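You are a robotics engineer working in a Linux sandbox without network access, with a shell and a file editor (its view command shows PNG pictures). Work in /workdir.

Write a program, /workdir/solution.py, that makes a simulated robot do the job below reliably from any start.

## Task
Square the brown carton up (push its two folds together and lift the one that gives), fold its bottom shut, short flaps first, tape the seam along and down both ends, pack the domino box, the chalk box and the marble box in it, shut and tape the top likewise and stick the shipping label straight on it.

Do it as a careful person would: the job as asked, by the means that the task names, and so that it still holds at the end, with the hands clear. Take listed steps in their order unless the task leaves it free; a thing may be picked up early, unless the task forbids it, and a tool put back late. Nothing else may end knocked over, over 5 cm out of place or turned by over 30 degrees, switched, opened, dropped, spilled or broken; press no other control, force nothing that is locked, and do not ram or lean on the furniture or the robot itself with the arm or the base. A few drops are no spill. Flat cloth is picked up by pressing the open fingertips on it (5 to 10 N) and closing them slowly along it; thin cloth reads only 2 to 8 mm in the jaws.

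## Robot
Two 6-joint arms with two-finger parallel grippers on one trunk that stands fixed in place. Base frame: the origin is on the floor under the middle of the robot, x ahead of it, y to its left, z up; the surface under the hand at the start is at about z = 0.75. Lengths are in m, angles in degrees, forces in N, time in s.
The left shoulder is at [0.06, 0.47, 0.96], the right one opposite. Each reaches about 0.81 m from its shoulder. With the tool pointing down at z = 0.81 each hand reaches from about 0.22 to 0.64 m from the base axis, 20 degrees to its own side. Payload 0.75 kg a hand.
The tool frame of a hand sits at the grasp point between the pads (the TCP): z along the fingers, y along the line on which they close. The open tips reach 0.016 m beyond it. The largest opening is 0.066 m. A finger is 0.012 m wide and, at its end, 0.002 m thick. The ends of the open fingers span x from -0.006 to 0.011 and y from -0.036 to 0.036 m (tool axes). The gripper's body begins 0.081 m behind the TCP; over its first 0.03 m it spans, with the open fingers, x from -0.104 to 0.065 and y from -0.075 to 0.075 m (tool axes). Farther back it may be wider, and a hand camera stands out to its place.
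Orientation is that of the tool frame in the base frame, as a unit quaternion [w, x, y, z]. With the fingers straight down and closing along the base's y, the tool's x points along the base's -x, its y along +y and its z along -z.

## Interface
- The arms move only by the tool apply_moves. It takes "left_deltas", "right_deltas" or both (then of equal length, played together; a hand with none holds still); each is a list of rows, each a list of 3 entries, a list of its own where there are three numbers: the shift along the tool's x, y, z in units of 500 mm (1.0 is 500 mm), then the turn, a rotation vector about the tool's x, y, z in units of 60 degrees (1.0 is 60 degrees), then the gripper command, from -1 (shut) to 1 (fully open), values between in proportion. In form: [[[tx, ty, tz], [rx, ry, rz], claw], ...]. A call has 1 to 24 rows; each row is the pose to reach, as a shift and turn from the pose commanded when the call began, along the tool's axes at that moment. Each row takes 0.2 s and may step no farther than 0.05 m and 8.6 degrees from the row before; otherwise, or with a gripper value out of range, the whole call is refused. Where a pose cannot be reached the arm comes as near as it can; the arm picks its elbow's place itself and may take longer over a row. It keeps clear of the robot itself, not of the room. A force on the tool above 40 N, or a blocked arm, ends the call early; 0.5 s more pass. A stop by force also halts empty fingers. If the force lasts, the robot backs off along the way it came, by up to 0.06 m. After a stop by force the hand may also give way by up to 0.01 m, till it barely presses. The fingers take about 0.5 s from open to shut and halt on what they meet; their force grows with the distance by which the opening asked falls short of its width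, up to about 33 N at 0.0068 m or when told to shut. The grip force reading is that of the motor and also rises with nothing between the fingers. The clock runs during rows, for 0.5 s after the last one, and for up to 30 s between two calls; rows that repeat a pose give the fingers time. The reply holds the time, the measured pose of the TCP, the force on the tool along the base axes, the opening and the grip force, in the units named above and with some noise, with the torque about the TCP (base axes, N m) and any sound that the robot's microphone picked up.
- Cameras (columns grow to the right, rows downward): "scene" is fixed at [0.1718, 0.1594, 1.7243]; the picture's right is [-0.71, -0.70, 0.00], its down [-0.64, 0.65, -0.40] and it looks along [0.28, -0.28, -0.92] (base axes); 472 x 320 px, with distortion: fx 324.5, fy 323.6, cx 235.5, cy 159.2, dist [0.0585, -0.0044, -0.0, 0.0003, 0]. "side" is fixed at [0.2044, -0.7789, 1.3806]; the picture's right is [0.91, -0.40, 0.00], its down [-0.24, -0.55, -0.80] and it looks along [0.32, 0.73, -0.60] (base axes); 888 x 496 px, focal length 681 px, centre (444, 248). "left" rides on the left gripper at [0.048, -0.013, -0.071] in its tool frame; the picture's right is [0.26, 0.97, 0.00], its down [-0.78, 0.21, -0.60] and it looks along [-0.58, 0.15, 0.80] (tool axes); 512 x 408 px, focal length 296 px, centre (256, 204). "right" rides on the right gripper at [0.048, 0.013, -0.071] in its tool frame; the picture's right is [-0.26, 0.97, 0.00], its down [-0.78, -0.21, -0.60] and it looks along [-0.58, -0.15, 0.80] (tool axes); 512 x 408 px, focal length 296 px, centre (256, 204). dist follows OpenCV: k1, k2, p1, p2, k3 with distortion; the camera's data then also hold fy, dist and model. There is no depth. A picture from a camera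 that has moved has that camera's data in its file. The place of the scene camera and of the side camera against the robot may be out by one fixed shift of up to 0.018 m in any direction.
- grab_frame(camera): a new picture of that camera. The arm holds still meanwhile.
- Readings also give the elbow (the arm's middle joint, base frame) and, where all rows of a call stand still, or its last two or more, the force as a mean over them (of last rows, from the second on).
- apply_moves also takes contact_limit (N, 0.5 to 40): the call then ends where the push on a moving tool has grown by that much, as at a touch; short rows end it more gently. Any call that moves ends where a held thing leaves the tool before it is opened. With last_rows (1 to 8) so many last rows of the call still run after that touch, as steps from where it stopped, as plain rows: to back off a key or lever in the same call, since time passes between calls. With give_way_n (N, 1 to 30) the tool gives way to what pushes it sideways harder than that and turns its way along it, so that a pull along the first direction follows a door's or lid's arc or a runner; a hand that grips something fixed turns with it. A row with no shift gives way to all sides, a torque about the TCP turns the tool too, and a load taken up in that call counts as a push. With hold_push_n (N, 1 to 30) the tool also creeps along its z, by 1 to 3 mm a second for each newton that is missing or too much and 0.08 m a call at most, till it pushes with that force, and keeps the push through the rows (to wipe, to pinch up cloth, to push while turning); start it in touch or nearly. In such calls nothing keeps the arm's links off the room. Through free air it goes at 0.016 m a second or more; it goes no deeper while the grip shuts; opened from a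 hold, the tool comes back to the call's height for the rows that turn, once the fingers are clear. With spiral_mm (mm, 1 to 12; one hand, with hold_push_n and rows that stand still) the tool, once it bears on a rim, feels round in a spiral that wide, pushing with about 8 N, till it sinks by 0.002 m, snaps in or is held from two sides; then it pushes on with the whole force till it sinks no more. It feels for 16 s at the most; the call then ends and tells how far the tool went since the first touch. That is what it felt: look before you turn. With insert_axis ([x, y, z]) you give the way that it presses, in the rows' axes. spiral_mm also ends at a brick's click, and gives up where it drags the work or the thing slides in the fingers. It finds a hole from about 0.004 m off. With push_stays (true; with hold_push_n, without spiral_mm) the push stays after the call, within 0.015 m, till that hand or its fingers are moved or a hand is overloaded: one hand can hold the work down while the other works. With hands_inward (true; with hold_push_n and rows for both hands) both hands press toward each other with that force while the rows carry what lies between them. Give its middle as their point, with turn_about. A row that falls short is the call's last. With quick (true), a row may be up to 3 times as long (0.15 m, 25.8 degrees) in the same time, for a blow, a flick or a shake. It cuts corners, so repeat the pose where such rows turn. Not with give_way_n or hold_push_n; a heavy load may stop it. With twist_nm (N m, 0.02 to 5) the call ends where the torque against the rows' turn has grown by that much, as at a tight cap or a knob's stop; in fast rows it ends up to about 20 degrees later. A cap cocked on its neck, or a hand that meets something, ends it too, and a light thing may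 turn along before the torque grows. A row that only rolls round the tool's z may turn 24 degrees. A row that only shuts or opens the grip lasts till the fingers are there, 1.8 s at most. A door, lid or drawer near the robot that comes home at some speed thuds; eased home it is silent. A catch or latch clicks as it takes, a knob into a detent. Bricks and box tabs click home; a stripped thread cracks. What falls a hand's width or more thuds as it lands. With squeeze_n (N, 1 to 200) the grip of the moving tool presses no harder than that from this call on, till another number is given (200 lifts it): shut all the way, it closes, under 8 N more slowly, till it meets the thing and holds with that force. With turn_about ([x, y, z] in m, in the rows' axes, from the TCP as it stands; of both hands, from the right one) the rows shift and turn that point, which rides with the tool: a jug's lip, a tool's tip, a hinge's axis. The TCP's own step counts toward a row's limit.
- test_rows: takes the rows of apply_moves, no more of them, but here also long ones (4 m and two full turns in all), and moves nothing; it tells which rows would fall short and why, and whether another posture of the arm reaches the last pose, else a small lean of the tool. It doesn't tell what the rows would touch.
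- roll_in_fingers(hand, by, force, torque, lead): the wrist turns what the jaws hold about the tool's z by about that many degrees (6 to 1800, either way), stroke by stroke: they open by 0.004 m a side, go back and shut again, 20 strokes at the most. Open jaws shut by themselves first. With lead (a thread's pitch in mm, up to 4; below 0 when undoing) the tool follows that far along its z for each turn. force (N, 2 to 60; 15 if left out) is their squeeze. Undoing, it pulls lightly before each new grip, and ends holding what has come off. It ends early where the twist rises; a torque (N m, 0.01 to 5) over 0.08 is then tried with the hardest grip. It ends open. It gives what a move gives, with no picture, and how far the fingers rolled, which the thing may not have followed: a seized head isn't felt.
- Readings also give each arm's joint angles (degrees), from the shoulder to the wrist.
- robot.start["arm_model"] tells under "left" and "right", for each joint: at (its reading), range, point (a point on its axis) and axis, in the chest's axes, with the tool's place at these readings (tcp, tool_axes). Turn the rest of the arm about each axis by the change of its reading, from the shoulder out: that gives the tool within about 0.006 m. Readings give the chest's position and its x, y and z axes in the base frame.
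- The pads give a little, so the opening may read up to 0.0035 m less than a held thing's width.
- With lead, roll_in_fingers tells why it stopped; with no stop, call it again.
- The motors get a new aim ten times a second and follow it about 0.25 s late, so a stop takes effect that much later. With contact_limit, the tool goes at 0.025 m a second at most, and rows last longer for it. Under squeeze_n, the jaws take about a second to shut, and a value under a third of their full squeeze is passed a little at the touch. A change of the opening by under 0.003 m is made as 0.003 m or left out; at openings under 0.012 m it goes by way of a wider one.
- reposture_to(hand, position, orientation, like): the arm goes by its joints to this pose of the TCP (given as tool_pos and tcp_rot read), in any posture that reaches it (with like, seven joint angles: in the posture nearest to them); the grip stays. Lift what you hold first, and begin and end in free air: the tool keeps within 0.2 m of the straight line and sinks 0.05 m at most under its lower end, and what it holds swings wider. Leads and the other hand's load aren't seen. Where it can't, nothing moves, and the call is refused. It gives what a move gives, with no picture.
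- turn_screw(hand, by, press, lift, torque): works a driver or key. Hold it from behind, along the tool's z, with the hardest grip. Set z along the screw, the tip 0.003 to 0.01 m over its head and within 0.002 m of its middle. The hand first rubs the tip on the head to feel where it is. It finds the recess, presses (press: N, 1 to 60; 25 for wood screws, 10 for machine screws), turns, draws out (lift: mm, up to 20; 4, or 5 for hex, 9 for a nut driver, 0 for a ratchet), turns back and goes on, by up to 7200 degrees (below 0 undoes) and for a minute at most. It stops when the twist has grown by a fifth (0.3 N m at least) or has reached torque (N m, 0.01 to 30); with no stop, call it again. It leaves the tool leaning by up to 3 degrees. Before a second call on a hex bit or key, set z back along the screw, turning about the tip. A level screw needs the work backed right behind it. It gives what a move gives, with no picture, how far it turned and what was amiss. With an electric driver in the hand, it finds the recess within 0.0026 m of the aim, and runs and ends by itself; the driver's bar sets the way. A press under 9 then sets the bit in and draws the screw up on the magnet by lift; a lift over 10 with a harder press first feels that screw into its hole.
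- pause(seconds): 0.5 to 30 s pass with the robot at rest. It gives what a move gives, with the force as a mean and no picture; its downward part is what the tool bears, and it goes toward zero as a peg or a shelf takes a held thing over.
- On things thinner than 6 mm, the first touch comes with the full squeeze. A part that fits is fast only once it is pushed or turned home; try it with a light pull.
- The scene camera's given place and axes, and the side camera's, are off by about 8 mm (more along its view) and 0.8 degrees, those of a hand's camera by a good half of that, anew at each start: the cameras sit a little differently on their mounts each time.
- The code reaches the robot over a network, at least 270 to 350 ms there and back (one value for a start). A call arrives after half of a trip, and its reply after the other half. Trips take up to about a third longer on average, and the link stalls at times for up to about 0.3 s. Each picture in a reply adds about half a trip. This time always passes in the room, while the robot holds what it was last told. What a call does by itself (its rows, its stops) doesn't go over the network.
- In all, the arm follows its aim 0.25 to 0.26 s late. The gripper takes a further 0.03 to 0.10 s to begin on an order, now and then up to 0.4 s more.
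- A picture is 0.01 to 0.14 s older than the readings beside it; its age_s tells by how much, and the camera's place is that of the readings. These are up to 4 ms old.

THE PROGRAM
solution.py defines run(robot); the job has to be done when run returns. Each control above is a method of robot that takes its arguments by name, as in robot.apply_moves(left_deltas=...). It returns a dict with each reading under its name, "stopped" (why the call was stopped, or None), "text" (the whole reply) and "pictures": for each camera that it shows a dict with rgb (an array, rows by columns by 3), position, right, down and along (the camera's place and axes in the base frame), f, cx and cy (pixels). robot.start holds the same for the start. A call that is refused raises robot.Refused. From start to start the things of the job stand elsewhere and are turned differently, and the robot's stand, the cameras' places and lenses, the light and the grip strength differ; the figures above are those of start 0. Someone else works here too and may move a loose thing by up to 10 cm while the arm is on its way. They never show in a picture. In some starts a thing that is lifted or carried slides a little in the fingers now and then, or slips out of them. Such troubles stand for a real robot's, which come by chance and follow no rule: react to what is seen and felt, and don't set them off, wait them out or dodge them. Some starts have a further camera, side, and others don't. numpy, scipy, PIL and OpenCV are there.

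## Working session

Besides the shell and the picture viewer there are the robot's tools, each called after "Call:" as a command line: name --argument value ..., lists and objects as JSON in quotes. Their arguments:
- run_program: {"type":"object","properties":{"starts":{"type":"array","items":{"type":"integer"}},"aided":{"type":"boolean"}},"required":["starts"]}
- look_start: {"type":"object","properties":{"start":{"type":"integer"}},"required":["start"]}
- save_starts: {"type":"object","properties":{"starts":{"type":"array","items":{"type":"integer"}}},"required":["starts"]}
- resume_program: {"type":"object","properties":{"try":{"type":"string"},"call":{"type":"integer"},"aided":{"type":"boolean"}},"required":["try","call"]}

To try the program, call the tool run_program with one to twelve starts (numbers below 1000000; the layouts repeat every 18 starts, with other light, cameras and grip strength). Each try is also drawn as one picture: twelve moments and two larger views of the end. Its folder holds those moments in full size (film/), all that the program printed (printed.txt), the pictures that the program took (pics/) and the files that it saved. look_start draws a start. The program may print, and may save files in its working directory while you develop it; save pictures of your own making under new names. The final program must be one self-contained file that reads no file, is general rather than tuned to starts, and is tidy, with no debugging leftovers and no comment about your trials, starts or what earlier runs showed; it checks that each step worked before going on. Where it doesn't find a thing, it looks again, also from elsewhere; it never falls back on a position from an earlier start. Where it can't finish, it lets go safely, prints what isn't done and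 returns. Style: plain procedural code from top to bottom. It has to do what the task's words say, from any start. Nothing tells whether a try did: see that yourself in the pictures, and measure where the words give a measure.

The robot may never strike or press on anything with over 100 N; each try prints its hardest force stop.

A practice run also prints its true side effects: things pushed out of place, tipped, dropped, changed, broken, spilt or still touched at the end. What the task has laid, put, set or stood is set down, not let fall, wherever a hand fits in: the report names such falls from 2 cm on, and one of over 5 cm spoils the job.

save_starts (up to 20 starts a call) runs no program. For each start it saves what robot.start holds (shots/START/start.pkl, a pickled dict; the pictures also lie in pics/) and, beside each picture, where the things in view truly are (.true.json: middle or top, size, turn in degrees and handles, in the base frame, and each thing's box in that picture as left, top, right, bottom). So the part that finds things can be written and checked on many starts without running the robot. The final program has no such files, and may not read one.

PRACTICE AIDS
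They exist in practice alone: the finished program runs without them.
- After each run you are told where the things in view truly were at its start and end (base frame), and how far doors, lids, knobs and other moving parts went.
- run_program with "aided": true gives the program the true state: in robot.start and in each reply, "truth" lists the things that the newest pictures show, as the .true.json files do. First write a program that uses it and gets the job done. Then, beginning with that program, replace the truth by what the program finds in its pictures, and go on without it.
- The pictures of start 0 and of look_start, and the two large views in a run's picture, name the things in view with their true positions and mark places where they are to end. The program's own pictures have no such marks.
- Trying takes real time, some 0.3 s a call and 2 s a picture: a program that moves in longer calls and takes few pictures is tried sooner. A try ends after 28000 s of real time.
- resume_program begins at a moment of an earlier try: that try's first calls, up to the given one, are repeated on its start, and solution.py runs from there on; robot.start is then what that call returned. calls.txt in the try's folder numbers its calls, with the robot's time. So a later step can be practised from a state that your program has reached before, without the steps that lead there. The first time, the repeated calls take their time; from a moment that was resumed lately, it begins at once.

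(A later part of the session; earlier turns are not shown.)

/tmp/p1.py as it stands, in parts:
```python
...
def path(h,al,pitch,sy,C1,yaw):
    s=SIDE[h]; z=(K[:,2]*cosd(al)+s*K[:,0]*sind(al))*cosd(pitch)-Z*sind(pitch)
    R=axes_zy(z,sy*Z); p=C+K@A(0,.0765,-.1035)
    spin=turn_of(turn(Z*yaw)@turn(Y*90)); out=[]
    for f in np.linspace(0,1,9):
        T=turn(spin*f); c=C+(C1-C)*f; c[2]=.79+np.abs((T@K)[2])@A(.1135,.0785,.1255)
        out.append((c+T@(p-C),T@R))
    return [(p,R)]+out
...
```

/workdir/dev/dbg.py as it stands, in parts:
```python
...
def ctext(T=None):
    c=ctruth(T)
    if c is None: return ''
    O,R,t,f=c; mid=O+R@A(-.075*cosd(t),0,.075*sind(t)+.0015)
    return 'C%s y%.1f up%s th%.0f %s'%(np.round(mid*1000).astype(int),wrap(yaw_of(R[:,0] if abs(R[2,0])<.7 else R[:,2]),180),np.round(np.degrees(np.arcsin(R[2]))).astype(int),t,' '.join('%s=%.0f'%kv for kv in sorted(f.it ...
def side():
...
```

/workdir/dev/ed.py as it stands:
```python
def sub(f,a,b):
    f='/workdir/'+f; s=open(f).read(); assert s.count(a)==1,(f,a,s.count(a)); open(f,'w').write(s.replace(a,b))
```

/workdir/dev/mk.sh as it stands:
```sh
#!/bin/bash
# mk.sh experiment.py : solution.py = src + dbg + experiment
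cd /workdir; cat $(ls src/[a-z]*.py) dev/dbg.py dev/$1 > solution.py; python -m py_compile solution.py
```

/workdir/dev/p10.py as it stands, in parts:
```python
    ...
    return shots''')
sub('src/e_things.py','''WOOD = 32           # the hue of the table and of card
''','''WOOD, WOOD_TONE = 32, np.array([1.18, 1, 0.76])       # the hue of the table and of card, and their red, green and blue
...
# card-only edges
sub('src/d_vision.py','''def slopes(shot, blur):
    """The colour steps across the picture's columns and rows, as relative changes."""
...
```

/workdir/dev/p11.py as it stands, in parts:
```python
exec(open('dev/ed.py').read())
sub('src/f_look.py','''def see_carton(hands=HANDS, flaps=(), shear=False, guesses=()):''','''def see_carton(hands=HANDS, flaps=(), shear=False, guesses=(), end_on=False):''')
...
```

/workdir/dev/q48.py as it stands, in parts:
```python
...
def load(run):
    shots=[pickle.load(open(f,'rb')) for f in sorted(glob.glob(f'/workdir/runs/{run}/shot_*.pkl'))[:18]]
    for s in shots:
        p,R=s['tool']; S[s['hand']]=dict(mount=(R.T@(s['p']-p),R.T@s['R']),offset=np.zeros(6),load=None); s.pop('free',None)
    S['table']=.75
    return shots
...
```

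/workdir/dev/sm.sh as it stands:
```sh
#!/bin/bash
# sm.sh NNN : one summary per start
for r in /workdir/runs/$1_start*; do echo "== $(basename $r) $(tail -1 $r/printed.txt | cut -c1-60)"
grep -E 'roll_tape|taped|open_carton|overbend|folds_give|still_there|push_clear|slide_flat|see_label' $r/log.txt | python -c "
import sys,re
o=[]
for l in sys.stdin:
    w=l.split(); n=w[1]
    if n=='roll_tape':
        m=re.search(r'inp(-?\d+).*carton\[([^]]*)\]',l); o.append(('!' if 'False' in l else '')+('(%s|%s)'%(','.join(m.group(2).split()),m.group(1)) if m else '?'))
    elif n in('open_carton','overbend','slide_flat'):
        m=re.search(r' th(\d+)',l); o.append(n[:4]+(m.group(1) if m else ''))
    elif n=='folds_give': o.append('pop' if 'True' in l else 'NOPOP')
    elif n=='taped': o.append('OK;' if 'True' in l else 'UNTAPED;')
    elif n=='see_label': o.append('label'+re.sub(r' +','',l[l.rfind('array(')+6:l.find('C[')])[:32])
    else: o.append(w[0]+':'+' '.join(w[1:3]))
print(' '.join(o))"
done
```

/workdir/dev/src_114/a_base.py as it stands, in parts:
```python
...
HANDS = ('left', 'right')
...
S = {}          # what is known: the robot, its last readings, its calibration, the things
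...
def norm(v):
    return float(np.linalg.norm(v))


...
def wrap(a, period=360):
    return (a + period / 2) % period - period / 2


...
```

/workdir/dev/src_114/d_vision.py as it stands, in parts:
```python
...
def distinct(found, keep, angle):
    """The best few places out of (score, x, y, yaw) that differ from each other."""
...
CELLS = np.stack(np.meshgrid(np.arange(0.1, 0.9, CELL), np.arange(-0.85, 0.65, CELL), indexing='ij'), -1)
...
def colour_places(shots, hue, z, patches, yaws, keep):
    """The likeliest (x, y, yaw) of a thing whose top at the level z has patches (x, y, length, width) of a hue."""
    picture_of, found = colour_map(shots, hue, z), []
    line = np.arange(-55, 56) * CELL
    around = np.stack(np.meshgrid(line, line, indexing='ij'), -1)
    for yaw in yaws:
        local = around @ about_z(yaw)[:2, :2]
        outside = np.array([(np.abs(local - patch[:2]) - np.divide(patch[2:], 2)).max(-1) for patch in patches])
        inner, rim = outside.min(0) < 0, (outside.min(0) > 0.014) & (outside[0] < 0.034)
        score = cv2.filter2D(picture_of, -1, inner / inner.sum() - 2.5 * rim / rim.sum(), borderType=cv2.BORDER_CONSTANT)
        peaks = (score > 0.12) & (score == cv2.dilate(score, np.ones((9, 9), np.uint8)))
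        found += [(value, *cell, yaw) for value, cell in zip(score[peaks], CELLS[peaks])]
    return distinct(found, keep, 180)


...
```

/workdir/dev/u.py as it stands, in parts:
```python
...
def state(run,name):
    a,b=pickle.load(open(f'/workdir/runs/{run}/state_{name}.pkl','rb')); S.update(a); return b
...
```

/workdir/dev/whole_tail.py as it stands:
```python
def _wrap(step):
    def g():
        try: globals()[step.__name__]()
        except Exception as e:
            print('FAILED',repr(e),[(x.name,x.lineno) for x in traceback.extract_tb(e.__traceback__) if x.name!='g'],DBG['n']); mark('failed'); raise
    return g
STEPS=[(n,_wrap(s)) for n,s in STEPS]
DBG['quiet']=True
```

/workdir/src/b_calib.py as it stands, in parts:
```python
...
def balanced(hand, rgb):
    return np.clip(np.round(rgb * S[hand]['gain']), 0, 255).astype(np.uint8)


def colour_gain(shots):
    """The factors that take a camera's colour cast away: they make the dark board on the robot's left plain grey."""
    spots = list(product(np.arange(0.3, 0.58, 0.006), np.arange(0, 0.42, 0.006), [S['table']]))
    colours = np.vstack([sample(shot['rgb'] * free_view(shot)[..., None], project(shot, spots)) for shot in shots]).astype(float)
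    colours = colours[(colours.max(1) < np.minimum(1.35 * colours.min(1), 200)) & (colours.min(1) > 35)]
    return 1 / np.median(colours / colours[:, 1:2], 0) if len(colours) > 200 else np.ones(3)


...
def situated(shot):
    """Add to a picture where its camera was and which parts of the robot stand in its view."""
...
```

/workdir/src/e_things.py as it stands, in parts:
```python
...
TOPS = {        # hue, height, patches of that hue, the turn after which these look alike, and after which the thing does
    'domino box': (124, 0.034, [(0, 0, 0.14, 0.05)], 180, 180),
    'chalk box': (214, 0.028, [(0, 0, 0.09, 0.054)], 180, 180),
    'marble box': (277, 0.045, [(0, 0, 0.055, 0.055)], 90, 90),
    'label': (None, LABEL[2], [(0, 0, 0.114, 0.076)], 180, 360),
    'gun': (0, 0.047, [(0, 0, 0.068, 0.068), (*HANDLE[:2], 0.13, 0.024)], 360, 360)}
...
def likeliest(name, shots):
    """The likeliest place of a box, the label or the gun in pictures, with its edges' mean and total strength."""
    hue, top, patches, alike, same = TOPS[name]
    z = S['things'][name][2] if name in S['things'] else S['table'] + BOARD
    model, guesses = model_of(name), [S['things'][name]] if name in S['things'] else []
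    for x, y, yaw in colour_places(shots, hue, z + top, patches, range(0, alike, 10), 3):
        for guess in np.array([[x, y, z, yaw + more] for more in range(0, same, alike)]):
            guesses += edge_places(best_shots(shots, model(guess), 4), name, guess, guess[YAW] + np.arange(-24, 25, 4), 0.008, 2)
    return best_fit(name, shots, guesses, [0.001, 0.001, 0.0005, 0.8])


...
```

View /workdir/v/a.png

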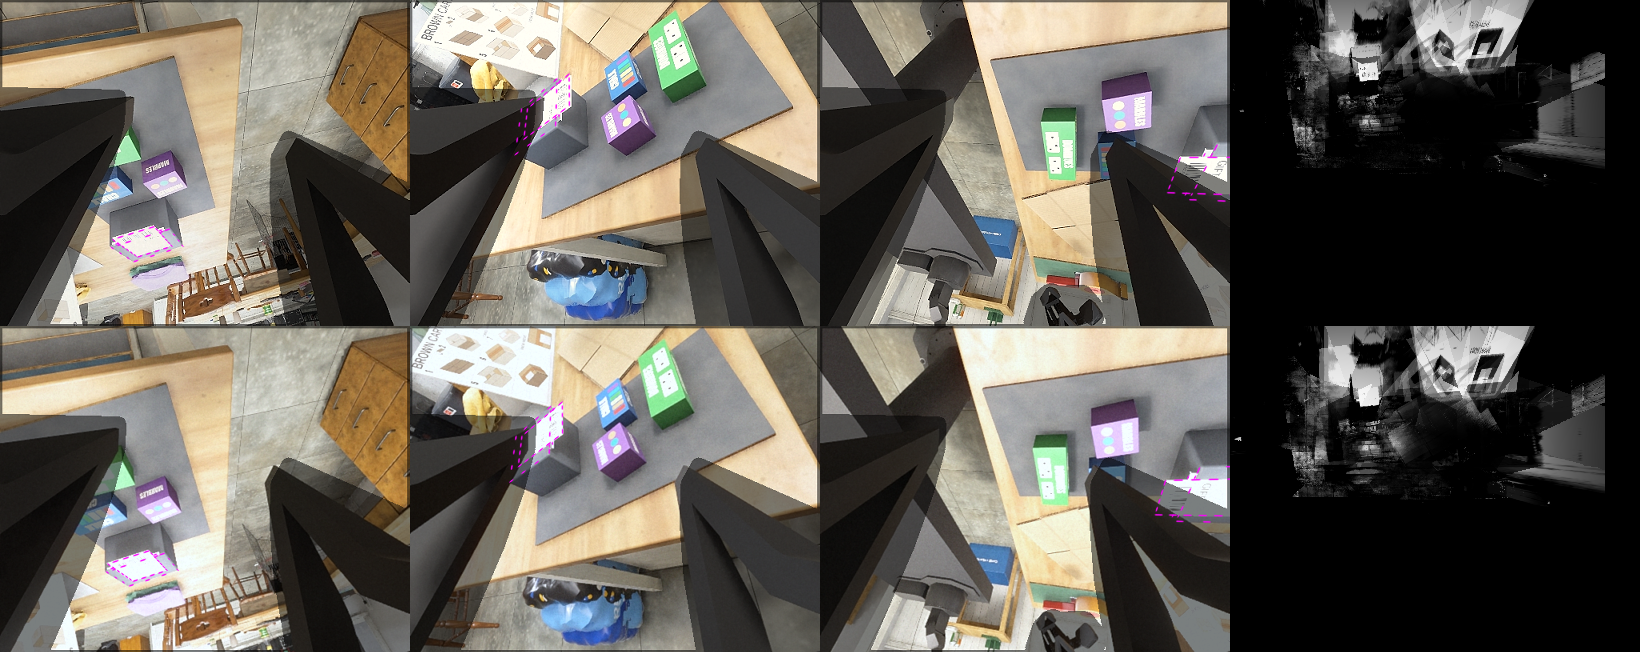

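```bash
cd /workdir && python - <<'EOF'
exec(open('dev/ed.py').read())
sub('src/d_vision.py','''        peaks = (score > 0.12) & (score == cv2.dilate(score, np.ones((9, 9), np.uint8)))
''','''        peaks = (score > 0.12) & (score == cv2.dilate(score, np.ones((9, 9), np.uint8))) & (CELLS[..., 0] < 0.76)
''')
sub('src/d_vision.py','    return distinct(found, keep, 180)','    return distinct(found, keep, 180 if len(patches) == 1 else 25)')
sub('src/e_things.py','range(0, alike, 10), 3):','range(0, alike, 10), 4):')
EOF
cat > dev/q55.py <<'EOF'
exec(open('/workdir/dev/u.py').read())
for run in sys.argv[1:]:
    D=state(run,'survey1' if os.path.exists(f'/workdir/runs/{run}/state_survey1.pkl') else 'failed'); old=dict(S['things'])
    shots=[pickle.load(open(f,'rb')) for f in sorted(glob.glob(f'/workdir/runs/{run}/shot_*.pkl'))[:18]]
    for s in shots: s.pop('free',None)
    for h in HANDS: S[h].setdefault('load',None); S[h]['gain']=colour_gain([s for s in shots if s['hand']==h])
    shots=[situated(dict(s,rgb=balanced(s['hand'],s['rgb']))) for s in shots]; S['things']={}; S['table']=.75; o=''
    for n in TOPS:
        x,s,t=likeliest(n,shots); bad=x is None or n in old and (norm(x[:2]-old[n][:2])>.005 or abs(wrap(x[3]-old[n][3],TOPS[n][4]))>4)
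        if s>1.9 and t>30: S['things'][n]=x
        if bad or s<2.15: o+=' %s %.2f/%.0f%s'%(n[:3],s,t,' BAD %s'%np.round(x,2) if bad else '')
    if o: print(run[9:],o,flush=True)
EOF
R="$(cat dev/surveys.txt | tr '\n' ' ') 113_start72 113_start73 113_start74 113_start75 113_start76 113_start89 113_start95 115_start113 115_start107 115_start80 115_start83 115_start92 115_start96"; echo $R > dev/surveys.txt; set -- $R; timeout 570 python dev/q55.py ${@:1:30} > /tmp/d1.txt 2>&1 & cd /workdir; sleep 1; set -- $(cat dev/surveys.txt); timeout 570 python dev/q55.py ${@:31:30} > /tmp/d2.txt 2>&1; wait; cat /tmp/d1.txt /tmp/d2.txt
```

```text
23  lab 2.07/110
42  cha 2.14/287
59  lab 0.79/158 BAD [ 0.38  0.07  0.76 70.99] gun 2.48/213 BAD [ 0.56 -0.63  0.76  9.03]
77  lab 2.12/110
95  lab 0.90/175 BAD [ 0.4   0.12  0.76 95.51]
113  lab 1.08/71
```

```bash
cd /workdir && sed -i 's/np.degrees(np.arcsin(R\[2\]))/np.degrees(np.arcsin(np.clip(R[2],-1,1)))/' dev/dbg.py && bash dev/sm.sh 115 2>&1 | cut -c1-250 | head -30; cat dev/full.py dev/whole_tail.py > dev/e56.py; bash dev/mk.sh e56.py
```

```text
== 115_start107 The carton is packed, taped and labelled.
slid2 pop open82 over93 (-126,4,29|-6) (-34,-1,65|-1) (93,-1,65|-2) (125,-7,-1|6) OK; (-126,6,29|-6) (-35,3,65|-1) (92,4,65|-3) (126,2,-5|6) OK; label[-6.,34.,128.]),-113.0,29,[0.906 label[1.,27.,53.]),-112.0,0,[0.855,0.
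== 115_start113 Not done: finding the things; squaring the carton up; shutti
grep: /workdir/runs/115_start113/log.txt: No such file or directory

== 115_start80 The carton is packed, taped and labelled.
pop open85 (-127,5,27|-7) (-32,-5,65|-0) (87,-4,64|-2) (128,-17,-9|9) OK; 356:still_there marble 387:still_there marble (-124,21,28|-7) (-29,-2,65|-0) (96,2,64|-2) (128,-28,-1|7) UNTAPED; (-125,5,28|-7) (-32,-8,65|-1) (96,-7,64|-1) !(128,-34,-3|15) O
== 115_start83 The carton is packed, taped and labelled.
slid2 pop open81 over92 (-126,2,34|-19) (-34,-5,65|-1) (95,-3,64|-3) (126,8,-16|19) OK; 418:still_there marble 490:still_there gun (-126,7,29|-14) (-27,-3,65|-1) (92,1,64|-5) (127,-1,-13|17) OK; label[-4.,31.,130.]),-120.0,28,[0.908 label[2.,29.,53.]
== 115_start92 The carton is packed, taped and labelled.
slid2 pop open83 over93 (-126,0,31|-6) (-38,0,65|-1) (93,3,64|-1) (126,-1,-2|7) OK; (-126,3,26|-8) (-33,1,65|-1) (96,2,64|-1) (127,1,-4|7) OK; label[-2.,36.,136.]),-113.0,28,[0.914 label[1.,31.,53.]),-113.0,0,[0.855,0.
== 115_start96 The carton is packed, taped and labelled.
pop open84 over93 (-125,5,27|-6) (-37,3,65|-1) (90,9,64|-2) (128,-8,-5|7) OK; 402:still_there marble (-126,3,28|-7) (-34,-1,65|-1) (98,6,65|-1) (127,3,-3|6) OK; label[-14.,29.,129.]),-114.0,28,[0.90 label[0.,30.,53.]),-113.0,0,[0.855,0.
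```

Call:
run_program --starts '[113,103,79,81,100,84]' --aided true

```text
start 113: the program ran to its end; ended at 1353 s after 622 calls; force stops 0; side effects: none; picture: runs/116_start113/film.png
truly, at the start (base frame, m): brown carton middle [0.494, -0.171, 0.752], turned -60.0 degrees; domino box middle [0.432, 0.07, 0.773], turned -87.0 degrees; brown carton inside top [0.455, -0.193, 0.828], turned -60.0 degrees; chalk box middle [0.524, 0.055, 0.77], turned -80.0 degrees; marble box middle [0.517, 0.164, 0.778], turned -76.0 degrees; shipping label middle [0.645, 0.093, 0.831], turned -84.0 degrees; brown carton left bottom flap middle [0.403, -0.183, 0.758], turned to 0.0 degrees (shut 90.0, open 0.0); brown carton front bottom flap middle [0.417, -0.215, 0.752], turned to 0.0 degrees (shut 90.0, open 0.0); brown carton left wall middle [0.477, -0.14, 0.758], turned to 2.0 degrees (shut 90.0, open 0.0); brown carton back bottom flap middle [0.492, -0.345, 0.761], turned to 0.0 degrees (shut 90.0, open 0.0); brown carton left top flap middle [0.55, -0.098, 0.758], turned to 0.0 degrees (shut 90.0, open 0.0); brown carton front top flap middle [0.571, -0.127, 0.752], turned to 0.0 degrees (shut 90.0, open 0.0); brown carton back wall middle [0.569, -0.301, 0.761], turned to 178.0 degrees (shut 90.0, open 0.0); brown carton back top flap middle [0.646, -0.256, 0.761], turned to 0.0 degrees (shut 90.0, open 0.0); black packing board middle [0.542, 0.117, 0.753], turned -84.0 degrees
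truly, at the end (base frame, m): brown carton middle [0.392, -0.231, 0.802], turned 155.0 degrees; domino box middle [0.394, -0.146, 0.774], turned -25.0 degrees; brown carton inside top [0.424, -0.162, 0.758], turned 155.0 degrees; chalk box middle [0.392, -0.145, 0.805], turned 155.0 degrees; marble box middle [0.492, -0.193, 0.78], turned -115.0 degrees; shipping label middle [0.433, -0.133, 0.855], turned -115.0 degrees; brown carton front top flap middle [0.408, -0.196, 0.853], turned to 90.2 degrees (shut 90.0, open 0.0); brown carton right top flap middle [0.357, -0.129, 0.849], turned to 89.9 degrees (shut 90.0, open 0.0); brown carton left top flap middle [0.489, -0.193, 0.849], turned to 89.9 degrees (shut 90.0, open 0.0); brown carton back top flap middle [0.438, -0.125, 0.853], turned to 90.2 degrees (shut 90.0, open 0.0); brown carton right wall middle [0.322, -0.113, 0.802], turned to 88.6 degrees (shut 90.0, open 0.0); brown carton front bottom flap middle [0.408, -0.196, 0.752], turned to 90.0 degrees (shut 90.0, open 0.0); brown carton left wall middle [0.524, -0.208, 0.802], turned to 88.6 degrees (shut 90.0, open 0.0); brown carton left bottom flap middle [0.489, -0.193, 0.755], turned to 89.7 degrees (shut 90.0, open 0.0); brown carton back wall middle [0.454, -0.09, 0.802], turned to 91.4 degrees (shut 90.0, open 0.0); brown carton back bottom flap middle [0.438, -0.125, 0.752], turned to 90.0 degrees (shut 90.0, open 0.0)
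truly, parts that move: brown carton left bottom flap turns from 90 (shut) to 0 (open) degrees: 0 at the start, 0 to 110.9 on the way, 89.7 at the end; brown carton front bottom flap turns from 90 (shut) to 0 (open) degrees: 0 at the start, -1.3 to 90.3 on the way, 90 at the end; brown carton left wall turns from 90 (shut) to 0 (open) degrees: 2 at the start, 2 to 135 on the way, 88.6 at the end; brown carton back bottom flap turns from 90 (shut) to 0 (open) degrees: 0 at the start, -3 to 90.3 on the way, 90 at the end; brown carton left top flap turns from 90 (shut) to 0 (open) degrees: 0 at the start, 0 to 104.3 on the way, 89.9 at the end; brown carton front top flap turns from 90 (shut) to 0 (open) degrees: 0 at the start, -65.6 to 90.3 on the way, 90.2 at the end; brown carton back wall turns from 90 (shut) to 0 (open) degrees: 178 at the start, 45 to 178 on the way, 91.4 at the end; brown carton back top flap turns from 90 (shut) to 0 (open) degrees: 0 at the start, -55.5 to 90.3 on the way, 90.2 at the end
The carton is packed, taped and labelled.

start 103: the program ran to its end; ended at 1256 s after 576 calls; force stops 0; side effects: none; picture: runs/116_start103/film.png
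truly, at the start (base frame, m): brown carton middle [0.401, -0.146, 0.752], turned -75.0 degrees; domino box middle [0.317, 0.08, 0.773], turned -92.0 degrees; brown carton inside top [0.358, -0.157, 0.828], turned -75.0 degrees; chalk box middle [0.407, 0.057, 0.77], turned -85.0 degrees; marble box middle [0.409, 0.168, 0.778], turned -81.0 degrees; shipping label middle [0.532, 0.086, 0.831], turned -89.0 degrees; brown carton front bottom flap middle [0.315, -0.168, 0.752], turned to 0.0 degrees (shut 90.0, open 0.0); brown carton left bottom flap middle [0.31, -0.133, 0.758], turned to 0.0 degrees (shut 90.0, open 0.0); brown carton left wall middle [0.392, -0.112, 0.758], turned to 2.0 degrees (shut 90.0, open 0.0); brown carton back wall middle [0.438, -0.291, 0.761], turned to 178.0 degrees (shut 90.0, open 0.0); brown carton back bottom flap middle [0.352, -0.313, 0.761], turned to 0.0 degrees (shut 90.0, open 0.0); brown carton left top flap middle [0.474, -0.091, 0.758], turned to 0.0 degrees (shut 90.0, open 0.0); brown carton front top flap middle [0.487, -0.124, 0.752], turned to 0.0 degrees (shut 90.0, open 0.0); brown carton right bottom flap middle [0.365, -0.346, 0.754], turned to -0.0 degrees (shut 90.0, open 0.0); brown carton right wall middle [0.447, -0.325, 0.754], turned to 2.0 degrees (shut 90.0, open 0.0); brown carton back top flap middle [0.524, -0.269, 0.761], turned to 0.0 degrees (shut 90.0, open 0.0)
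truly, at the end (base frame, m): brown carton middle [0.37, -0.23, 0.802], turned 157.0 degrees; domino box middle [0.37, -0.146, 0.774], turned 157.0 degrees; brown carton inside top [0.4, -0.16, 0.758], turned 157.0 degrees; chalk box middle [0.371, -0.143, 0.805], turned 156.0 degrees; marble box middle [0.462, -0.186, 0.78], turned 66.0 degrees; shipping label middle [0.413, -0.125, 0.855], turned -110.0 degrees; brown carton front top flap middle [0.385, -0.195, 0.853], turned to 90.2 degrees (shut 90.0, open 0.0); brown carton right top flap middle [0.331, -0.129, 0.849], turned to 89.9 degrees (shut 90.0, open 0.0); brown carton left top flap middle [0.466, -0.189, 0.849], turned to 89.9 degrees (shut 90.0, open 0.0); brown carton back top flap middle [0.411, -0.122, 0.853], turned to 90.3 degrees (shut 90.0, open 0.0); brown carton front bottom flap middle [0.385, -0.195, 0.752], turned to 90.0 degrees (shut 90.0, open 0.0); brown carton right wall middle [0.295, -0.115, 0.802], turned to 88.1 degrees (shut 90.0, open 0.0); brown carton left wall middle [0.501, -0.203, 0.802], turned to 88.1 degrees (shut 90.0, open 0.0); brown carton right bottom flap middle [0.331, -0.129, 0.755], turned to 89.7 degrees (shut 90.0, open 0.0); brown carton left bottom flap middle [0.466, -0.189, 0.755], turned to 89.7 degrees (shut 90.0, open 0.0); red tape gun middle [0.437, -0.596, 0.785], turned 11.0 degrees
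truly, parts that move: brown carton front bottom flap turns from 90 (shut) to 0 (open) degrees: 0 at the start, -1 to 90.3 on the way, 90 at the end; brown carton left bottom flap turns from 90 (shut) to 0 (open) degrees: 0 at the start, 0 to 101.7 on the way, 89.7 at the end; brown carton left wall turns from 90 (shut) to 0 (open) degrees: 2 at the start, 2 to 135 on the way, 88.1 at the end; brown carton back wall turns from 90 (shut) to 0 (open) degrees: 178 at the start, 45 to 178 on the way, 91.9 at the end; brown carton back bottom flap turns from 90 (shut) to 0 (open) degrees: 0 at the start, -3.1 to 90.3 on the way, 90 at the end; brown carton left top flap turns from 90 (shut) to 0 (open) degrees: 0 at the start, -0.4 to 103.6 on the way, 89.9 at the end; brown carton front top flap turns from 90 (shut) to 0 (open) degrees: 0 at the start, -65 to 90.3 on the way, 90.2 at the end; brown carton right bottom flap turns from 90 (shut) to 0 (open) degrees: -0 at the start, -0 to 102.1 on the way, 89.7 at the end
The carton is packed, taped and labelled.

start 79: the program ran to its end; ended at 1293 s after 596 calls; force stops 0; side effects: none; picture: runs/116_start79/film.png
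truly, at the start (base frame, m): brown carton middle [0.47, -0.075, 0.752], turned -90.0 degrees; domino box middle [0.349, 0.155, 0.773], turned -93.0 degrees; brown carton inside top [0.425, -0.075, 0.828], turned -90.0 degrees; chalk box middle [0.439, 0.13, 0.77], turned -86.0 degrees; marble box middle [0.444, 0.24, 0.778], turned -82.0 degrees; shipping label middle [0.564, 0.155, 0.831], turned -90.0 degrees; black packing board middle [0.464, 0.19, 0.753], turned -90.0 degrees; brown carton left bottom flap middle [0.385, -0.04, 0.758], turned to 0.0 degrees (shut 90.0, open 0.0); brown carton front bottom flap middle [0.381, -0.075, 0.752], turned to 0.0 degrees (shut 90.0, open 0.0); brown carton left wall middle [0.47, -0.04, 0.758], turned to 2.0 degrees (shut 90.0, open 0.0); label feeder middle [0.59, 0.155, 0.793], turned -90.0 degrees; brown carton back bottom flap middle [0.381, -0.225, 0.761], turned to 0.0 degrees (shut 90.0, open 0.0); brown carton left top flap middle [0.555, -0.04, 0.758], turned to 0.0 degrees (shut 90.0, open 0.0); brown carton right bottom flap middle [0.385, -0.26, 0.754], turned to -0.0 degrees (shut 90.0, open 0.0); brown carton back wall middle [0.47, -0.225, 0.761], turned to 178.0 degrees (shut 90.0, open 0.0); brown carton front top flap middle [0.559, -0.075, 0.752], turned to 0.0 degrees (shut 90.0, open 0.0)
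truly, at the end (base frame, m): brown carton middle [0.421, -0.088, 0.802], turned -23.0 degrees; domino box middle [0.359, -0.144, 0.774], turned -23.0 degrees; brown carton inside top [0.392, -0.159, 0.758], turned -23.0 degrees; chalk box middle [0.358, -0.143, 0.805], turned -23.0 degrees; marble box middle [0.457, -0.187, 0.78], turned -23.0 degrees; shipping label middle [0.401, -0.128, 0.855], turned -111.0 degrees; brown carton back top flap middle [0.371, -0.192, 0.853], turned to 90.2 degrees (shut 90.0, open 0.0); brown carton back wall middle [0.356, -0.228, 0.802], turned to 87.6 degrees (shut 90.0, open 0.0); brown carton left top flap middle [0.32, -0.131, 0.849], turned to 89.9 degrees (shut 90.0, open 0.0); brown carton right top flap middle [0.457, -0.185, 0.849], turned to 89.9 degrees (shut 90.0, open 0.0); brown carton front top flap middle [0.406, -0.124, 0.853], turned to 90.3 degrees (shut 90.0, open 0.0); brown carton back bottom flap middle [0.371, -0.192, 0.752], turned to 90.0 degrees (shut 90.0, open 0.0); brown carton left wall middle [0.285, -0.115, 0.802], turned to 92.4 degrees (shut 90.0, open 0.0); red tape gun middle [0.478, -0.474, 0.785], turned 9.0 degrees; green side board middle [0.464, -0.49, 0.753], turned -90.0 degrees; brown carton right wall middle [0.492, -0.201, 0.802], turned to 92.4 degrees (shut 90.0, open 0.0)
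truly, parts that move: brown carton left bottom flap turns from 90 (shut) to 0 (open) degrees: 0 at the start, 0 to 104.5 on the way, 89.7 at the end; brown carton front bottom flap turns from 90 (shut) to 0 (open) degrees: 0 at the start, -0.4 to 90.3 on the way, 90 at the end; brown carton left wall turns from 90 (shut) to 0 (open) degrees: 2 at the start, 2 to 135 on the way, 92.4 at the end; brown carton back bottom flap turns from 90 (shut) to 0 (open) degrees: 0 at the start, -1.7 to 90.3 on the way, 90 at the end; brown carton left top flap turns from 90 (shut) to 0 (open) degrees: 0 at the start, 0 to 104.4 on the way, 89.9 at the end; brown carton right bottom flap turns from 90 (shut) to 0 (open) degrees: -0 at the start, -0 to 111.4 on the way, 89.7 at the end; brown carton back wall turns from 90 (shut) to 0 (open) degrees: 178 at the start, 45 to 178 on the way, 87.6 at the end; brown carton front top flap turns from 90 (shut) to 0 (open) degrees: 0 at the start, -57.3 to 90.3 on the way, 90.3 at the end
The carton is packed, taped and labelled.

start 81: the program ran to its end; ended at 1065 s after 474 calls; force stops 0; side effects: none; picture: runs/116_start81/film.png
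truly, at the start (base frame, m): brown carton middle [0.416, -0.11, 0.752], turned -106.0 degrees; domino box middle [0.249, 0.155, 0.773], turned -93.0 degrees; brown carton inside top [0.373, -0.097, 0.829], turned -106.0 degrees; chalk box middle [0.339, 0.13, 0.77], turned -86.0 degrees; marble box middle [0.344, 0.24, 0.778], turned -82.0 degrees; shipping label middle [0.464, 0.155, 0.831], turned -90.0 degrees; brown carton left bottom flap middle [0.344, -0.053, 0.758], turned to 0.0 degrees (shut 90.0, open 0.0); brown carton front bottom flap middle [0.33, -0.086, 0.752], turned to 0.1 degrees (shut 90.0, open 0.0); brown carton left wall middle [0.425, -0.076, 0.759], turned to 2.0 degrees (shut 90.0, open 0.0); brown carton back bottom flap middle [0.29, -0.23, 0.761], turned to 0.0 degrees (shut 90.0, open 0.0); brown carton back wall middle [0.375, -0.254, 0.761], turned to 178.0 degrees (shut 90.0, open 0.0); brown carton left top flap middle [0.507, -0.099, 0.759], turned to 0.0 degrees (shut 90.0, open 0.0); label feeder middle [0.49, 0.155, 0.793], turned -90.0 degrees; brown carton front top flap middle [0.501, -0.134, 0.752], turned to 0.0 degrees (shut 90.0, open 0.0); black packing board middle [0.364, 0.19, 0.753], turned -90.0 degrees; brown carton back top flap middle [0.461, -0.278, 0.762], turned to -0.0 degrees (shut 90.0, open 0.0)
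truly, at the end (base frame, m): brown carton middle [0.402, -0.345, 0.802], turned -178.0 degrees; domino box middle [0.363, -0.267, 0.774], turned -178.0 degrees; brown carton inside top [0.399, -0.268, 0.758], turned -178.0 degrees; chalk box middle [0.398, 0.141, 0.77], turned -84.0 degrees; marble box middle [0.344, 0.239, 0.778], turned -82.0 degrees; shipping label middle [0.464, 0.154, 0.831], turned -90.0 degrees; brown carton right top flap middle [0.286, -0.273, 0.887], turned to 1.0 degrees (shut 90.0, open 0.0); brown carton front top flap middle [0.403, -0.365, 0.885], turned to -32.3 degrees (shut 90.0, open 0.0); brown carton right wall middle [0.285, -0.273, 0.802], turned to 88.4 degrees (shut 90.0, open 0.0); brown carton back top flap middle [0.391, -0.174, 0.887], turned to -26.5 degrees (shut 90.0, open 0.0); red tape gun middle [0.366, -0.475, 0.785], turned 10.0 degrees; brown carton right bottom flap middle [0.323, -0.27, 0.756], turned to 89.9 degrees (shut 90.0, open 0.0); brown carton left top flap middle [0.508, -0.263, 0.887], turned to 0.2 degrees (shut 90.0, open 0.0); brown carton front bottom flap middle [0.4, -0.307, 0.752], turned to 90.2 degrees (shut 90.0, open 0.0); brown carton back wall middle [0.392, -0.191, 0.802], turned to 91.6 degrees (shut 90.0, open 0.0); green side board middle [0.364, -0.49, 0.753], turned -90.0 degrees
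truly, parts that move: brown carton left bottom flap turns from 90 (shut) to 0 (open) degrees: 0 at the start, 0 to 107.3 on the way, 89.9 at the end; brown carton front bottom flap turns from 90 (shut) to 0 (open) degrees: 0.1 at the start, -1.7 to 90.3 on the way, 90.2 at the end; brown carton left wall turns from 90 (shut) to 0 (open) degrees: 2 at the start, 2 to 135 on the way, 88.4 at the end; brown carton back bottom flap turns from 90 (shut) to 0 (open) degrees: 0 at the start, -1.7 to 90.3 on the way, 90.2 at the end; brown carton back wall turns from 90 (shut) to 0 (open) degrees: 178 at the start, 45 to 178 on the way, 91.6 at the end; brown carton left top flap turns from 90 (shut) to 0 (open) degrees: 0 at the start, 0 to 0.8 on the way, 0.2 at the end; brown carton front top flap turns from 90 (shut) to 0 (open) degrees: 0 at the start, -66.6 to 5.4 on the way, -32.3 at the end; brown carton back top flap turns from 90 (shut) to 0 (open) degrees: -0 at the start, -58 to 2.7 on the way, -26.5 at the end
FAILED Failed('the chalk box is not in the carton') [('fill', 2401), ('pack', 2271), ('check', 20)] 471
Not done: packing the boxes; shutting and taping the top; sticking the label on. Reason: the chalk box is not in the carton.

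start 100: the program ran to its end; ended at 1294 s after 596 calls; force stops 0; side effects: none; picture: runs/116_start100/film.png
truly, at the start (base frame, m): brown carton middle [0.449, -0.08, 0.752], turned -108.0 degrees; domino box middle [0.368, 0.176, 0.773], turned -87.0 degrees; brown carton inside top [0.406, -0.067, 0.828], turned -108.0 degrees; chalk box middle [0.46, 0.16, 0.77], turned -80.0 degrees; marble box middle [0.454, 0.27, 0.778], turned -76.0 degrees; shipping label middle [0.582, 0.197, 0.831], turned -84.0 degrees; black packing board middle [0.479, 0.222, 0.753], turned -84.0 degrees; brown carton left bottom flap middle [0.378, -0.021, 0.758], turned to 0.0 degrees (shut 90.0, open 0.0); brown carton front bottom flap middle [0.364, -0.053, 0.752], turned to 0.0 degrees (shut 90.0, open 0.0); label feeder middle [0.607, 0.2, 0.793], turned -84.0 degrees; brown carton back bottom flap middle [0.319, -0.196, 0.761], turned to 0.0 degrees (shut 90.0, open 0.0); brown carton left wall middle [0.459, -0.047, 0.758], turned to 2.0 degrees (shut 90.0, open 0.0); brown carton back wall middle [0.403, -0.223, 0.761], turned to 178.0 degrees (shut 90.0, open 0.0); brown carton right wall middle [0.393, -0.257, 0.754], turned to 2.0 degrees (shut 90.0, open 0.0); brown carton left top flap middle [0.54, -0.072, 0.758], turned to 0.0 degrees (shut 90.0, open 0.0); brown carton front top flap middle [0.533, -0.107, 0.752], turned to 0.0 degrees (shut 90.0, open 0.0)
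truly, at the end (base frame, m): brown carton middle [0.365, -0.228, 0.802], turned 157.0 degrees; domino box middle [0.362, -0.143, 0.774], turned 158.0 degrees; brown carton inside top [0.395, -0.157, 0.758], turned 157.0 degrees; chalk box middle [0.359, -0.142, 0.805], turned -22.0 degrees; marble box middle [0.46, -0.186, 0.78], turned -113.0 degrees; shipping label middle [0.403, -0.126, 0.855], turned -111.0 degrees; brown carton front top flap middle [0.38, -0.193, 0.853], turned to 90.3 degrees (shut 90.0, open 0.0); brown carton right top flap middle [0.324, -0.126, 0.849], turned to 90.0 degrees (shut 90.0, open 0.0); brown carton left top flap middle [0.459, -0.186, 0.849], turned to 89.9 degrees (shut 90.0, open 0.0); brown carton back top flap middle [0.403, -0.119, 0.853], turned to 90.3 degrees (shut 90.0, open 0.0); brown carton front bottom flap middle [0.38, -0.193, 0.752], turned to 90.0 degrees (shut 90.0, open 0.0); brown carton right wall middle [0.288, -0.113, 0.802], turned to 87.4 degrees (shut 90.0, open 0.0); red tape gun middle [0.476, -0.493, 0.785], turned 15.0 degrees; brown carton left wall middle [0.495, -0.199, 0.802], turned to 87.4 degrees (shut 90.0, open 0.0); green side board middle [0.476, -0.507, 0.753], turned -87.0 degrees; black packing board middle [0.479, 0.222, 0.753], turned -84.0 degrees
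truly, parts that move: brown carton left bottom flap turns from 90 (shut) to 0 (open) degrees: 0 at the start, 0 to 111.4 on the way, 89.7 at the end; brown carton front bottom flap turns from 90 (shut) to 0 (open) degrees: 0 at the start, -1.5 to 90.3 on the way, 90 at the end; brown carton back bottom flap turns from 90 (shut) to 0 (open) degrees: 0 at the start, -2.2 to 90.3 on the way, 90 at the end; brown carton left wall turns from 90 (shut) to 0 (open) degrees: 2 at the start, 2 to 132.8 on the way, 87.4 at the end; brown carton back wall turns from 90 (shut) to 0 (open) degrees: 178 at the start, 47.2 to 178 on the way, 92.6 at the end; brown carton right wall turns from 90 (shut) to 0 (open) degrees: 2 at the start, 2 to 132.8 on the way, 87.4 at the end; brown carton left top flap turns from 90 (shut) to 0 (open) degrees: 0 at the start, -1 to 105 on the way, 89.9 at the end; brown carton front top flap turns from 90 (shut) to 0 (open) degrees: 0 at the start, -66.3 to 90.3 on the way, 90.3 at the end
The carton is packed, taped and labelled.

start 84: the program ran to its end; ended at 1279 s after 592 calls; force stops 0; side effects: none; picture: runs/116_start84/film.png
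truly, at the start (base frame, m): brown carton middle [0.424, -0.092, 0.752], turned -88.0 degrees; domino box middle [0.375, 0.133, 0.773], turned -85.0 degrees; brown carton inside top [0.38, -0.093, 0.828], turned -88.0 degrees; chalk box middle [0.468, 0.121, 0.77], turned -78.0 degrees; marble box middle [0.457, 0.231, 0.778], turned -74.0 degrees; shipping label middle [0.588, 0.164, 0.831], turned -82.0 degrees; black packing board middle [0.484, 0.184, 0.753], turned -82.0 degrees; label feeder middle [0.614, 0.167, 0.793], turned -82.0 degrees; brown carton left wall middle [0.423, -0.057, 0.758], turned to 2.0 degrees (shut 90.0, open 0.0); brown carton left bottom flap middle [0.338, -0.06, 0.758], turned to 0.0 degrees (shut 90.0, open 0.0); brown carton left top flap middle [0.508, -0.053, 0.758], turned to 0.0 degrees (shut 90.0, open 0.0); brown carton front bottom flap middle [0.336, -0.095, 0.752], turned to 0.0 degrees (shut 90.0, open 0.0); brown carton front top flap middle [0.513, -0.088, 0.752], turned to 0.0 degrees (shut 90.0, open 0.0); brown carton back bottom flap middle [0.342, -0.245, 0.761], turned to 0.0 degrees (shut 90.0, open 0.0); brown carton back wall middle [0.43, -0.241, 0.761], turned to 178.0 degrees (shut 90.0, open 0.0); brown carton back top flap middle [0.519, -0.238, 0.761], turned to 0.0 degrees (shut 90.0, open 0.0)
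truly, at the end (base frame, m): brown carton middle [0.363, -0.227, 0.802], turned 158.0 degrees; domino box middle [0.359, -0.141, 0.774], turned 159.0 degrees; brown carton inside top [0.392, -0.156, 0.758], turned 158.0 degrees; chalk box middle [0.36, -0.142, 0.805], turned 158.0 degrees; marble box middle [0.458, -0.183, 0.78], turned -112.0 degrees; shipping label middle [0.399, -0.126, 0.855], turned -110.0 degrees; brown carton front top flap middle [0.378, -0.191, 0.853], turned to 90.2 degrees (shut 90.0, open 0.0); brown carton right top flap middle [0.322, -0.126, 0.849], turned to 90.0 degrees (shut 90.0, open 0.0); brown carton left top flap middle [0.458, -0.183, 0.849], turned to 90.0 degrees (shut 90.0, open 0.0); brown carton back top flap middle [0.402, -0.118, 0.853], turned to 90.3 degrees (shut 90.0, open 0.0); brown carton front bottom flap middle [0.378, -0.191, 0.752], turned to 90.0 degrees (shut 90.0, open 0.0); brown carton right wall middle [0.286, -0.113, 0.802], turned to 88.0 degrees (shut 90.0, open 0.0); brown carton left wall middle [0.493, -0.196, 0.802], turned to 88.0 degrees (shut 90.0, open 0.0); red tape gun middle [0.469, -0.524, 0.785], turned 10.0 degrees; brown carton left bottom flap middle [0.458, -0.183, 0.755], turned to 89.7 degrees (shut 90.0, open 0.0); green side board middle [0.464, -0.54, 0.753], turned -90.0 degrees
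truly, parts that move: brown carton left wall turns from 90 (shut) to 0 (open) degrees: 2 at the start, 2 to 135 on the way, 88 at the end; brown carton left bottom flap turns from 90 (shut) to 0 (open) degrees: 0 at the start, 0 to 105.4 on the way, 89.7 at the end; brown carton left top flap turns from 90 (shut) to 0 (open) degrees: 0 at the start, -0.2 to 103.4 on the way, 90 at the end; brown carton front bottom flap turns from 90 (shut) to 0 (open) degrees: 0 at the start, -1.5 to 90.3 on the way, 90 at the end; brown carton front top flap turns from 90 (shut) to 0 (open) degrees: 0 at the start, -64.7 to 90.3 on the way, 90.2 at the end; brown carton back bottom flap turns from 90 (shut) to 0 (open) degrees: 0 at the start, -2.3 to 90.3 on the way, 90 at the end; brown carton back wall turns from 90 (shut) to 0 (open) degrees: 178 at the start, 45 to 178 on the way, 92 at the end; brown carton back top flap turns from 90 (shut) to 0 (open) degrees: 0 at the start, -57.4 to 90.3 on the way, 90.3 at the end
The carton is packed, taped and labelled.
```

```bash
cd /workdir; bash dev/sm.sh 116 2>&1 | cut -c1-250; grep -n "hand_over" runs/116_start81/trace.txt | grep -v "look\|still_pic" | sed 's/g>fill>g>pack>//; s/| C.*//' | cut -c1-150 | sed -n '14,50p'; tail -12 runs/116_start81/log.txt | cut -c1-150
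```

```text
== 116_start100 The carton is packed, taped and labelled.
slid2 pop open86 (-126,3,31|-5) (-36,0,65|0) (91,3,65|-1) (127,6,-9|11) OK; 408:still_there marble (-125,4,27|-7) (-32,0,65|0) (95,1,65|-1) (127,-19,-7|9) OK; label[-4.,33.,133.]),-112.0,28,[0.912 label[1.,32.,53.]),-111.0,0,[0.854,0.
== 116_start103 The carton is packed, taped and labelled.
pop open75 over93 (-127,0,29|-5) (-34,-2,65|0) (90,-3,64|0) (127,-6,-11|10) OK; (-125,3,29|-6) (-30,1,65|1) (97,3,64|0) (126,6,-8|9) OK; label[-8.,29.,129.]),-113.0,28,[0.908 label[-1.,37.,53.]),-110.0,0,[0.854,0
== 116_start113 The carton is packed, taped and labelled.
slid2 pop open80 over92 (-126,1,29|-5) (-36,-3,65|-1) (91,2,64|-1) (126,-1,-4|2) OK; (-126,4,26|-7) (-30,-3,65|-0) (94,-1,64|-1) (126,-13,1|6) OK; 568:still_there label label[-7.,33.,134.]),-115.0,28,[0.912 label[3.,29.,53.]),-115.0,0,[0.855,0.
== 116_start79 The carton is packed, taped and labelled.
slid2 pop open78 over93 (-126,1,31|-9) (-35,-7,65|-1) (92,-1,64|-1) (128,2,1|1) OK; (-127,1,30|-9) (-33,-3,65|-1) (94,1,64|-1) (124,-6,-7|11) OK; label[-5.,29.,135.]),-113.0,28,[0.914 label[-0.,32.,53.]),-111.0,0,[0.854,0
== 116_start81 Not done: packing the boxes; shutting and taping the top; st
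slid2 pop open82 over93 (-126,1,30|-6) (-37,-2,65|-2) (88,0,64|-2) (125,0,-5|8) OK; 343:still_there chalk
== 116_start84 The carton is packed, taped and labelled.
slid2 pop open84 over93 (-126,1,33|-5) (-33,0,65|-1) (91,2,65|-2) (126,-3,-4|8) OK; (-126,5,32|-7) (-31,0,65|-1) (96,1,65|-1) (129,-4,-3|7) OK; label[-5.,31.,131.]),-113.0,28,[0.91, label[2.,30.,53.]),-110.0,0,[0.855,0.
297:348 t=782 hand_over>pick_box>g>drag_clear L [382 136 802] e[ 2 -1  1] F[-4  5 13] g0.6 
298:349 t=786 hand_over>pick_box>g>drag_clear L [297  93 795] e[-5  0 -6] F[-2  6  2] g0.6 
299:350 t=788 hand_over>pick_box>g>drag_clear>shift L [281  92 844] e[ 1  0 -1] F[ 2 -6 -3] g0.6 
306:360 t=813 hand_over>pick_box>g>drag_clear>reach_for>travel L [359 137 844] e[0 0 0] F[-1 -2  3] g36.0 
308:363 t=817 hand_over>pick_box>g>drag_clear L [382 137 804] e[ 1 -2  0] F[-4  5  2] g0.6 
309:364 t=818 hand_over>pick_box>g>drag_clear L [383 137 802] e[ 2 -1  2] F[-3  1 19] g0.6 
310:365 t=823 hand_over>pick_box>g>drag_clear L [299  93 793] e[-4  0 -6] F[-1  6  2] g0.0 
311:366 t=824 hand_over>pick_box>g>drag_clear>shift L [281  92 843] e[ 1 -1 -1] F[ 2 -5 -4] g0.0 
318:376 t=850 hand_over>pick_box>g>drag_clear>reach_for>travel L [360 136 843] e[ 1 -1  0] F[ 0 -2  3] g36.3 
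320:379 t=853 hand_over>pick_box>g>drag_clear L [383 137 804] e[ 1 -1  1] F[-4  5  3] g0.0 
321:380 t=855 hand_over>pick_box>g>drag_clear L [384 137 802] e[ 2 -1  3] F[-4  3 15] g0.0 
322:381 t=859 hand_over>pick_box>g>drag_clear L [299  92 793] e[-6  0 -6] F[-2  6  2] g0.0 
323:382 t=860 hand_over>pick_box>g>drag_clear>shift L [282  92 843] e[ 0  0 -1] F[ 2 -6 -4] g0.0 
330:392 t=886 hand_over>pick_box>g>drag_clear>reach_for>travel L [360 136 841] e[ 1  0 -2] F[ 0 -2  3] g33.2 
332:395 t=890 hand_over>pick_box>g>drag_clear L [384 136 803] e[ 1 -1  0] F[-3  5  3] g0.0 
333:396 t=891 hand_over>pick_box>g>drag_clear L [385 135 802] e[ 2 -1  3] F[-2  1 17] g0.0 
334:397 t=896 hand_over>pick_box>g>drag_clear L [300  91 793] e[-5  0 -6] F[-1  6  1] g0.0 
335:398 t=897 hand_over>pick_box>g>drag_clear>shift L [283  92 842] e[ 1  0 -1] F[ 2 -5 -4] g0.0 
342:408 t=925 hand_over>pick_box>g>drag_clear>reach_for>travel L [361 135 844] e[ 1 -1  0] F[ 0 -1  3] g38.7 
344:411 t=929 hand_over>pick_box>g>drag_clear L [383 135 803] e[1 0 0] F[-3  5  2] g0.0 
345:412 t=930 hand_over>pick_box>g>drag_clear L [385 133 802] e[ 3 -2  3] F[-4  5 14] g0.0 
346:413 t=934 hand_over>pick_box>g>drag_clear L [299  90 792] e[-5 -1 -7] F[-2  7  2] g0.0 
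347:414 t=936 hand_over>pick_box>g>drag_clear>shift L [283  90 843] e[1 0 0] F[ 3 -6 -4] g0.0 
354:424 t=961 hand_over>pick_box>g>drag_clear>reach_for>travel L [361 134 843] e[ 1 -1  0] F[ 1 -1  3] g38.7 
356:427 t=964 hand_over>pick_box>g>drag_clear L [384 134 803] e[ 1 -1  0] F[-4  5  2] g0.0 
357:428 t=966 hand_over>pick_box>g>drag_clear L [385 134 802] e[ 2 -1  3] F[-4 -1 20] g0.0 
358:429 t=970 hand_over>pick_box>g>drag_clear L [301  89 792] e[-4 -1 -7] F[-2  6  2] g0.0 
359:430 t=972 hand_over>pick_box>g>drag_clear>shift L [284  89 843] e[ 1 -1  0] F[ 3 -6 -3] g0.0 
366:440 t=996 hand_over>pick_box>g>drag_clear>reach_for>travel L [360 134 843] e[ 0 -1  0] F[ 0 -1  3] g39.1 
368:443 t=1000 hand_over>pick_box>g>drag_clear L [384 134 803] e[1 0 0] F[-4  4  2] g0.0 
369:444 t=1002 hand_over>pick_box>g>drag_clear L [386 133 802] e[ 2 -1  3] F[-6  4 14] g0.3 
370:445 t=1006 hand_over>pick_box>g>drag_clear L [301  89 792] e[-5 -1 -7] F[-1  6  2] g0.0 
371:446 t=1007 hand_over>pick_box>g>drag_clear>shift L [284  88 843] e[ 1 -1 -1] F[ 3 -6 -3] g0.0 
378:456 t=1033 hand_over>pick_box>g>drag_clear>reach_for>travel L [361 135 840] e[ 1  1 -2] F[0 1 2] g27.0 
380:459 t=1037 hand_over>pick_box>g>drag_clear L [385 133 802] e[ 1 -1  0] F[-4  4  3] g0.6 
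381:460 t=1038 hand_over>pick_box>g>drag_clear L [386 132 802] e[ 2 -2  3] F[-4  1 19] g0.6 
382:461 t=1043 hand_over>pick_box>g>drag_clear L [302  89 791] e[-4  0 -7] F[0 3 2] g0.0 
284 turn_over [ 396 -269  800] [ 3  0  0 89  3 -2  1  0] C[ 396 -267  802] y2.9 up[ 0 90  0] th88 fbo=90 rbo=90
307 set_box ('left', 'domino box')
326 set_box ('right', 'domino box')
343 still_there chalk box
359 drag_clear (array([ 0.3976,  0.1434,  0.756 , 95.3586]), [0.396, 0.145, 0.77])
375 drag_clear (array([ 0.3979,  0.1428,  0.7557, 95.4221]), [0.397, 0.145, 0.77])
391 drag_clear (array([ 0.3983,  0.1418,  0.7556, 95.662 ]), [0.397, 0.144, 0.77])
407 drag_clear (array([ 0.3991,  0.1412,  0.7559, 95.5452]), [0.397, 0.143, 0.77])
423 drag_clear (array([ 0.3991,  0.1409,  0.7553, 95.677 ]), [0.397, 0.143, 0.77])
439 drag_clear (array([ 0.3991,  0.1407,  0.7554, 95.6994]), [0.398, 0.142, 0.77])
455 drag_clear (array([ 0.3992,  0.1402,  0.7555, 95.8665]), [0.398, 0.142, 0.77])
471 drag_clear (array([ 0.3995,  0.1396,  0.7562, 95.7863]), [0.398, 0.141, 0.77])
```

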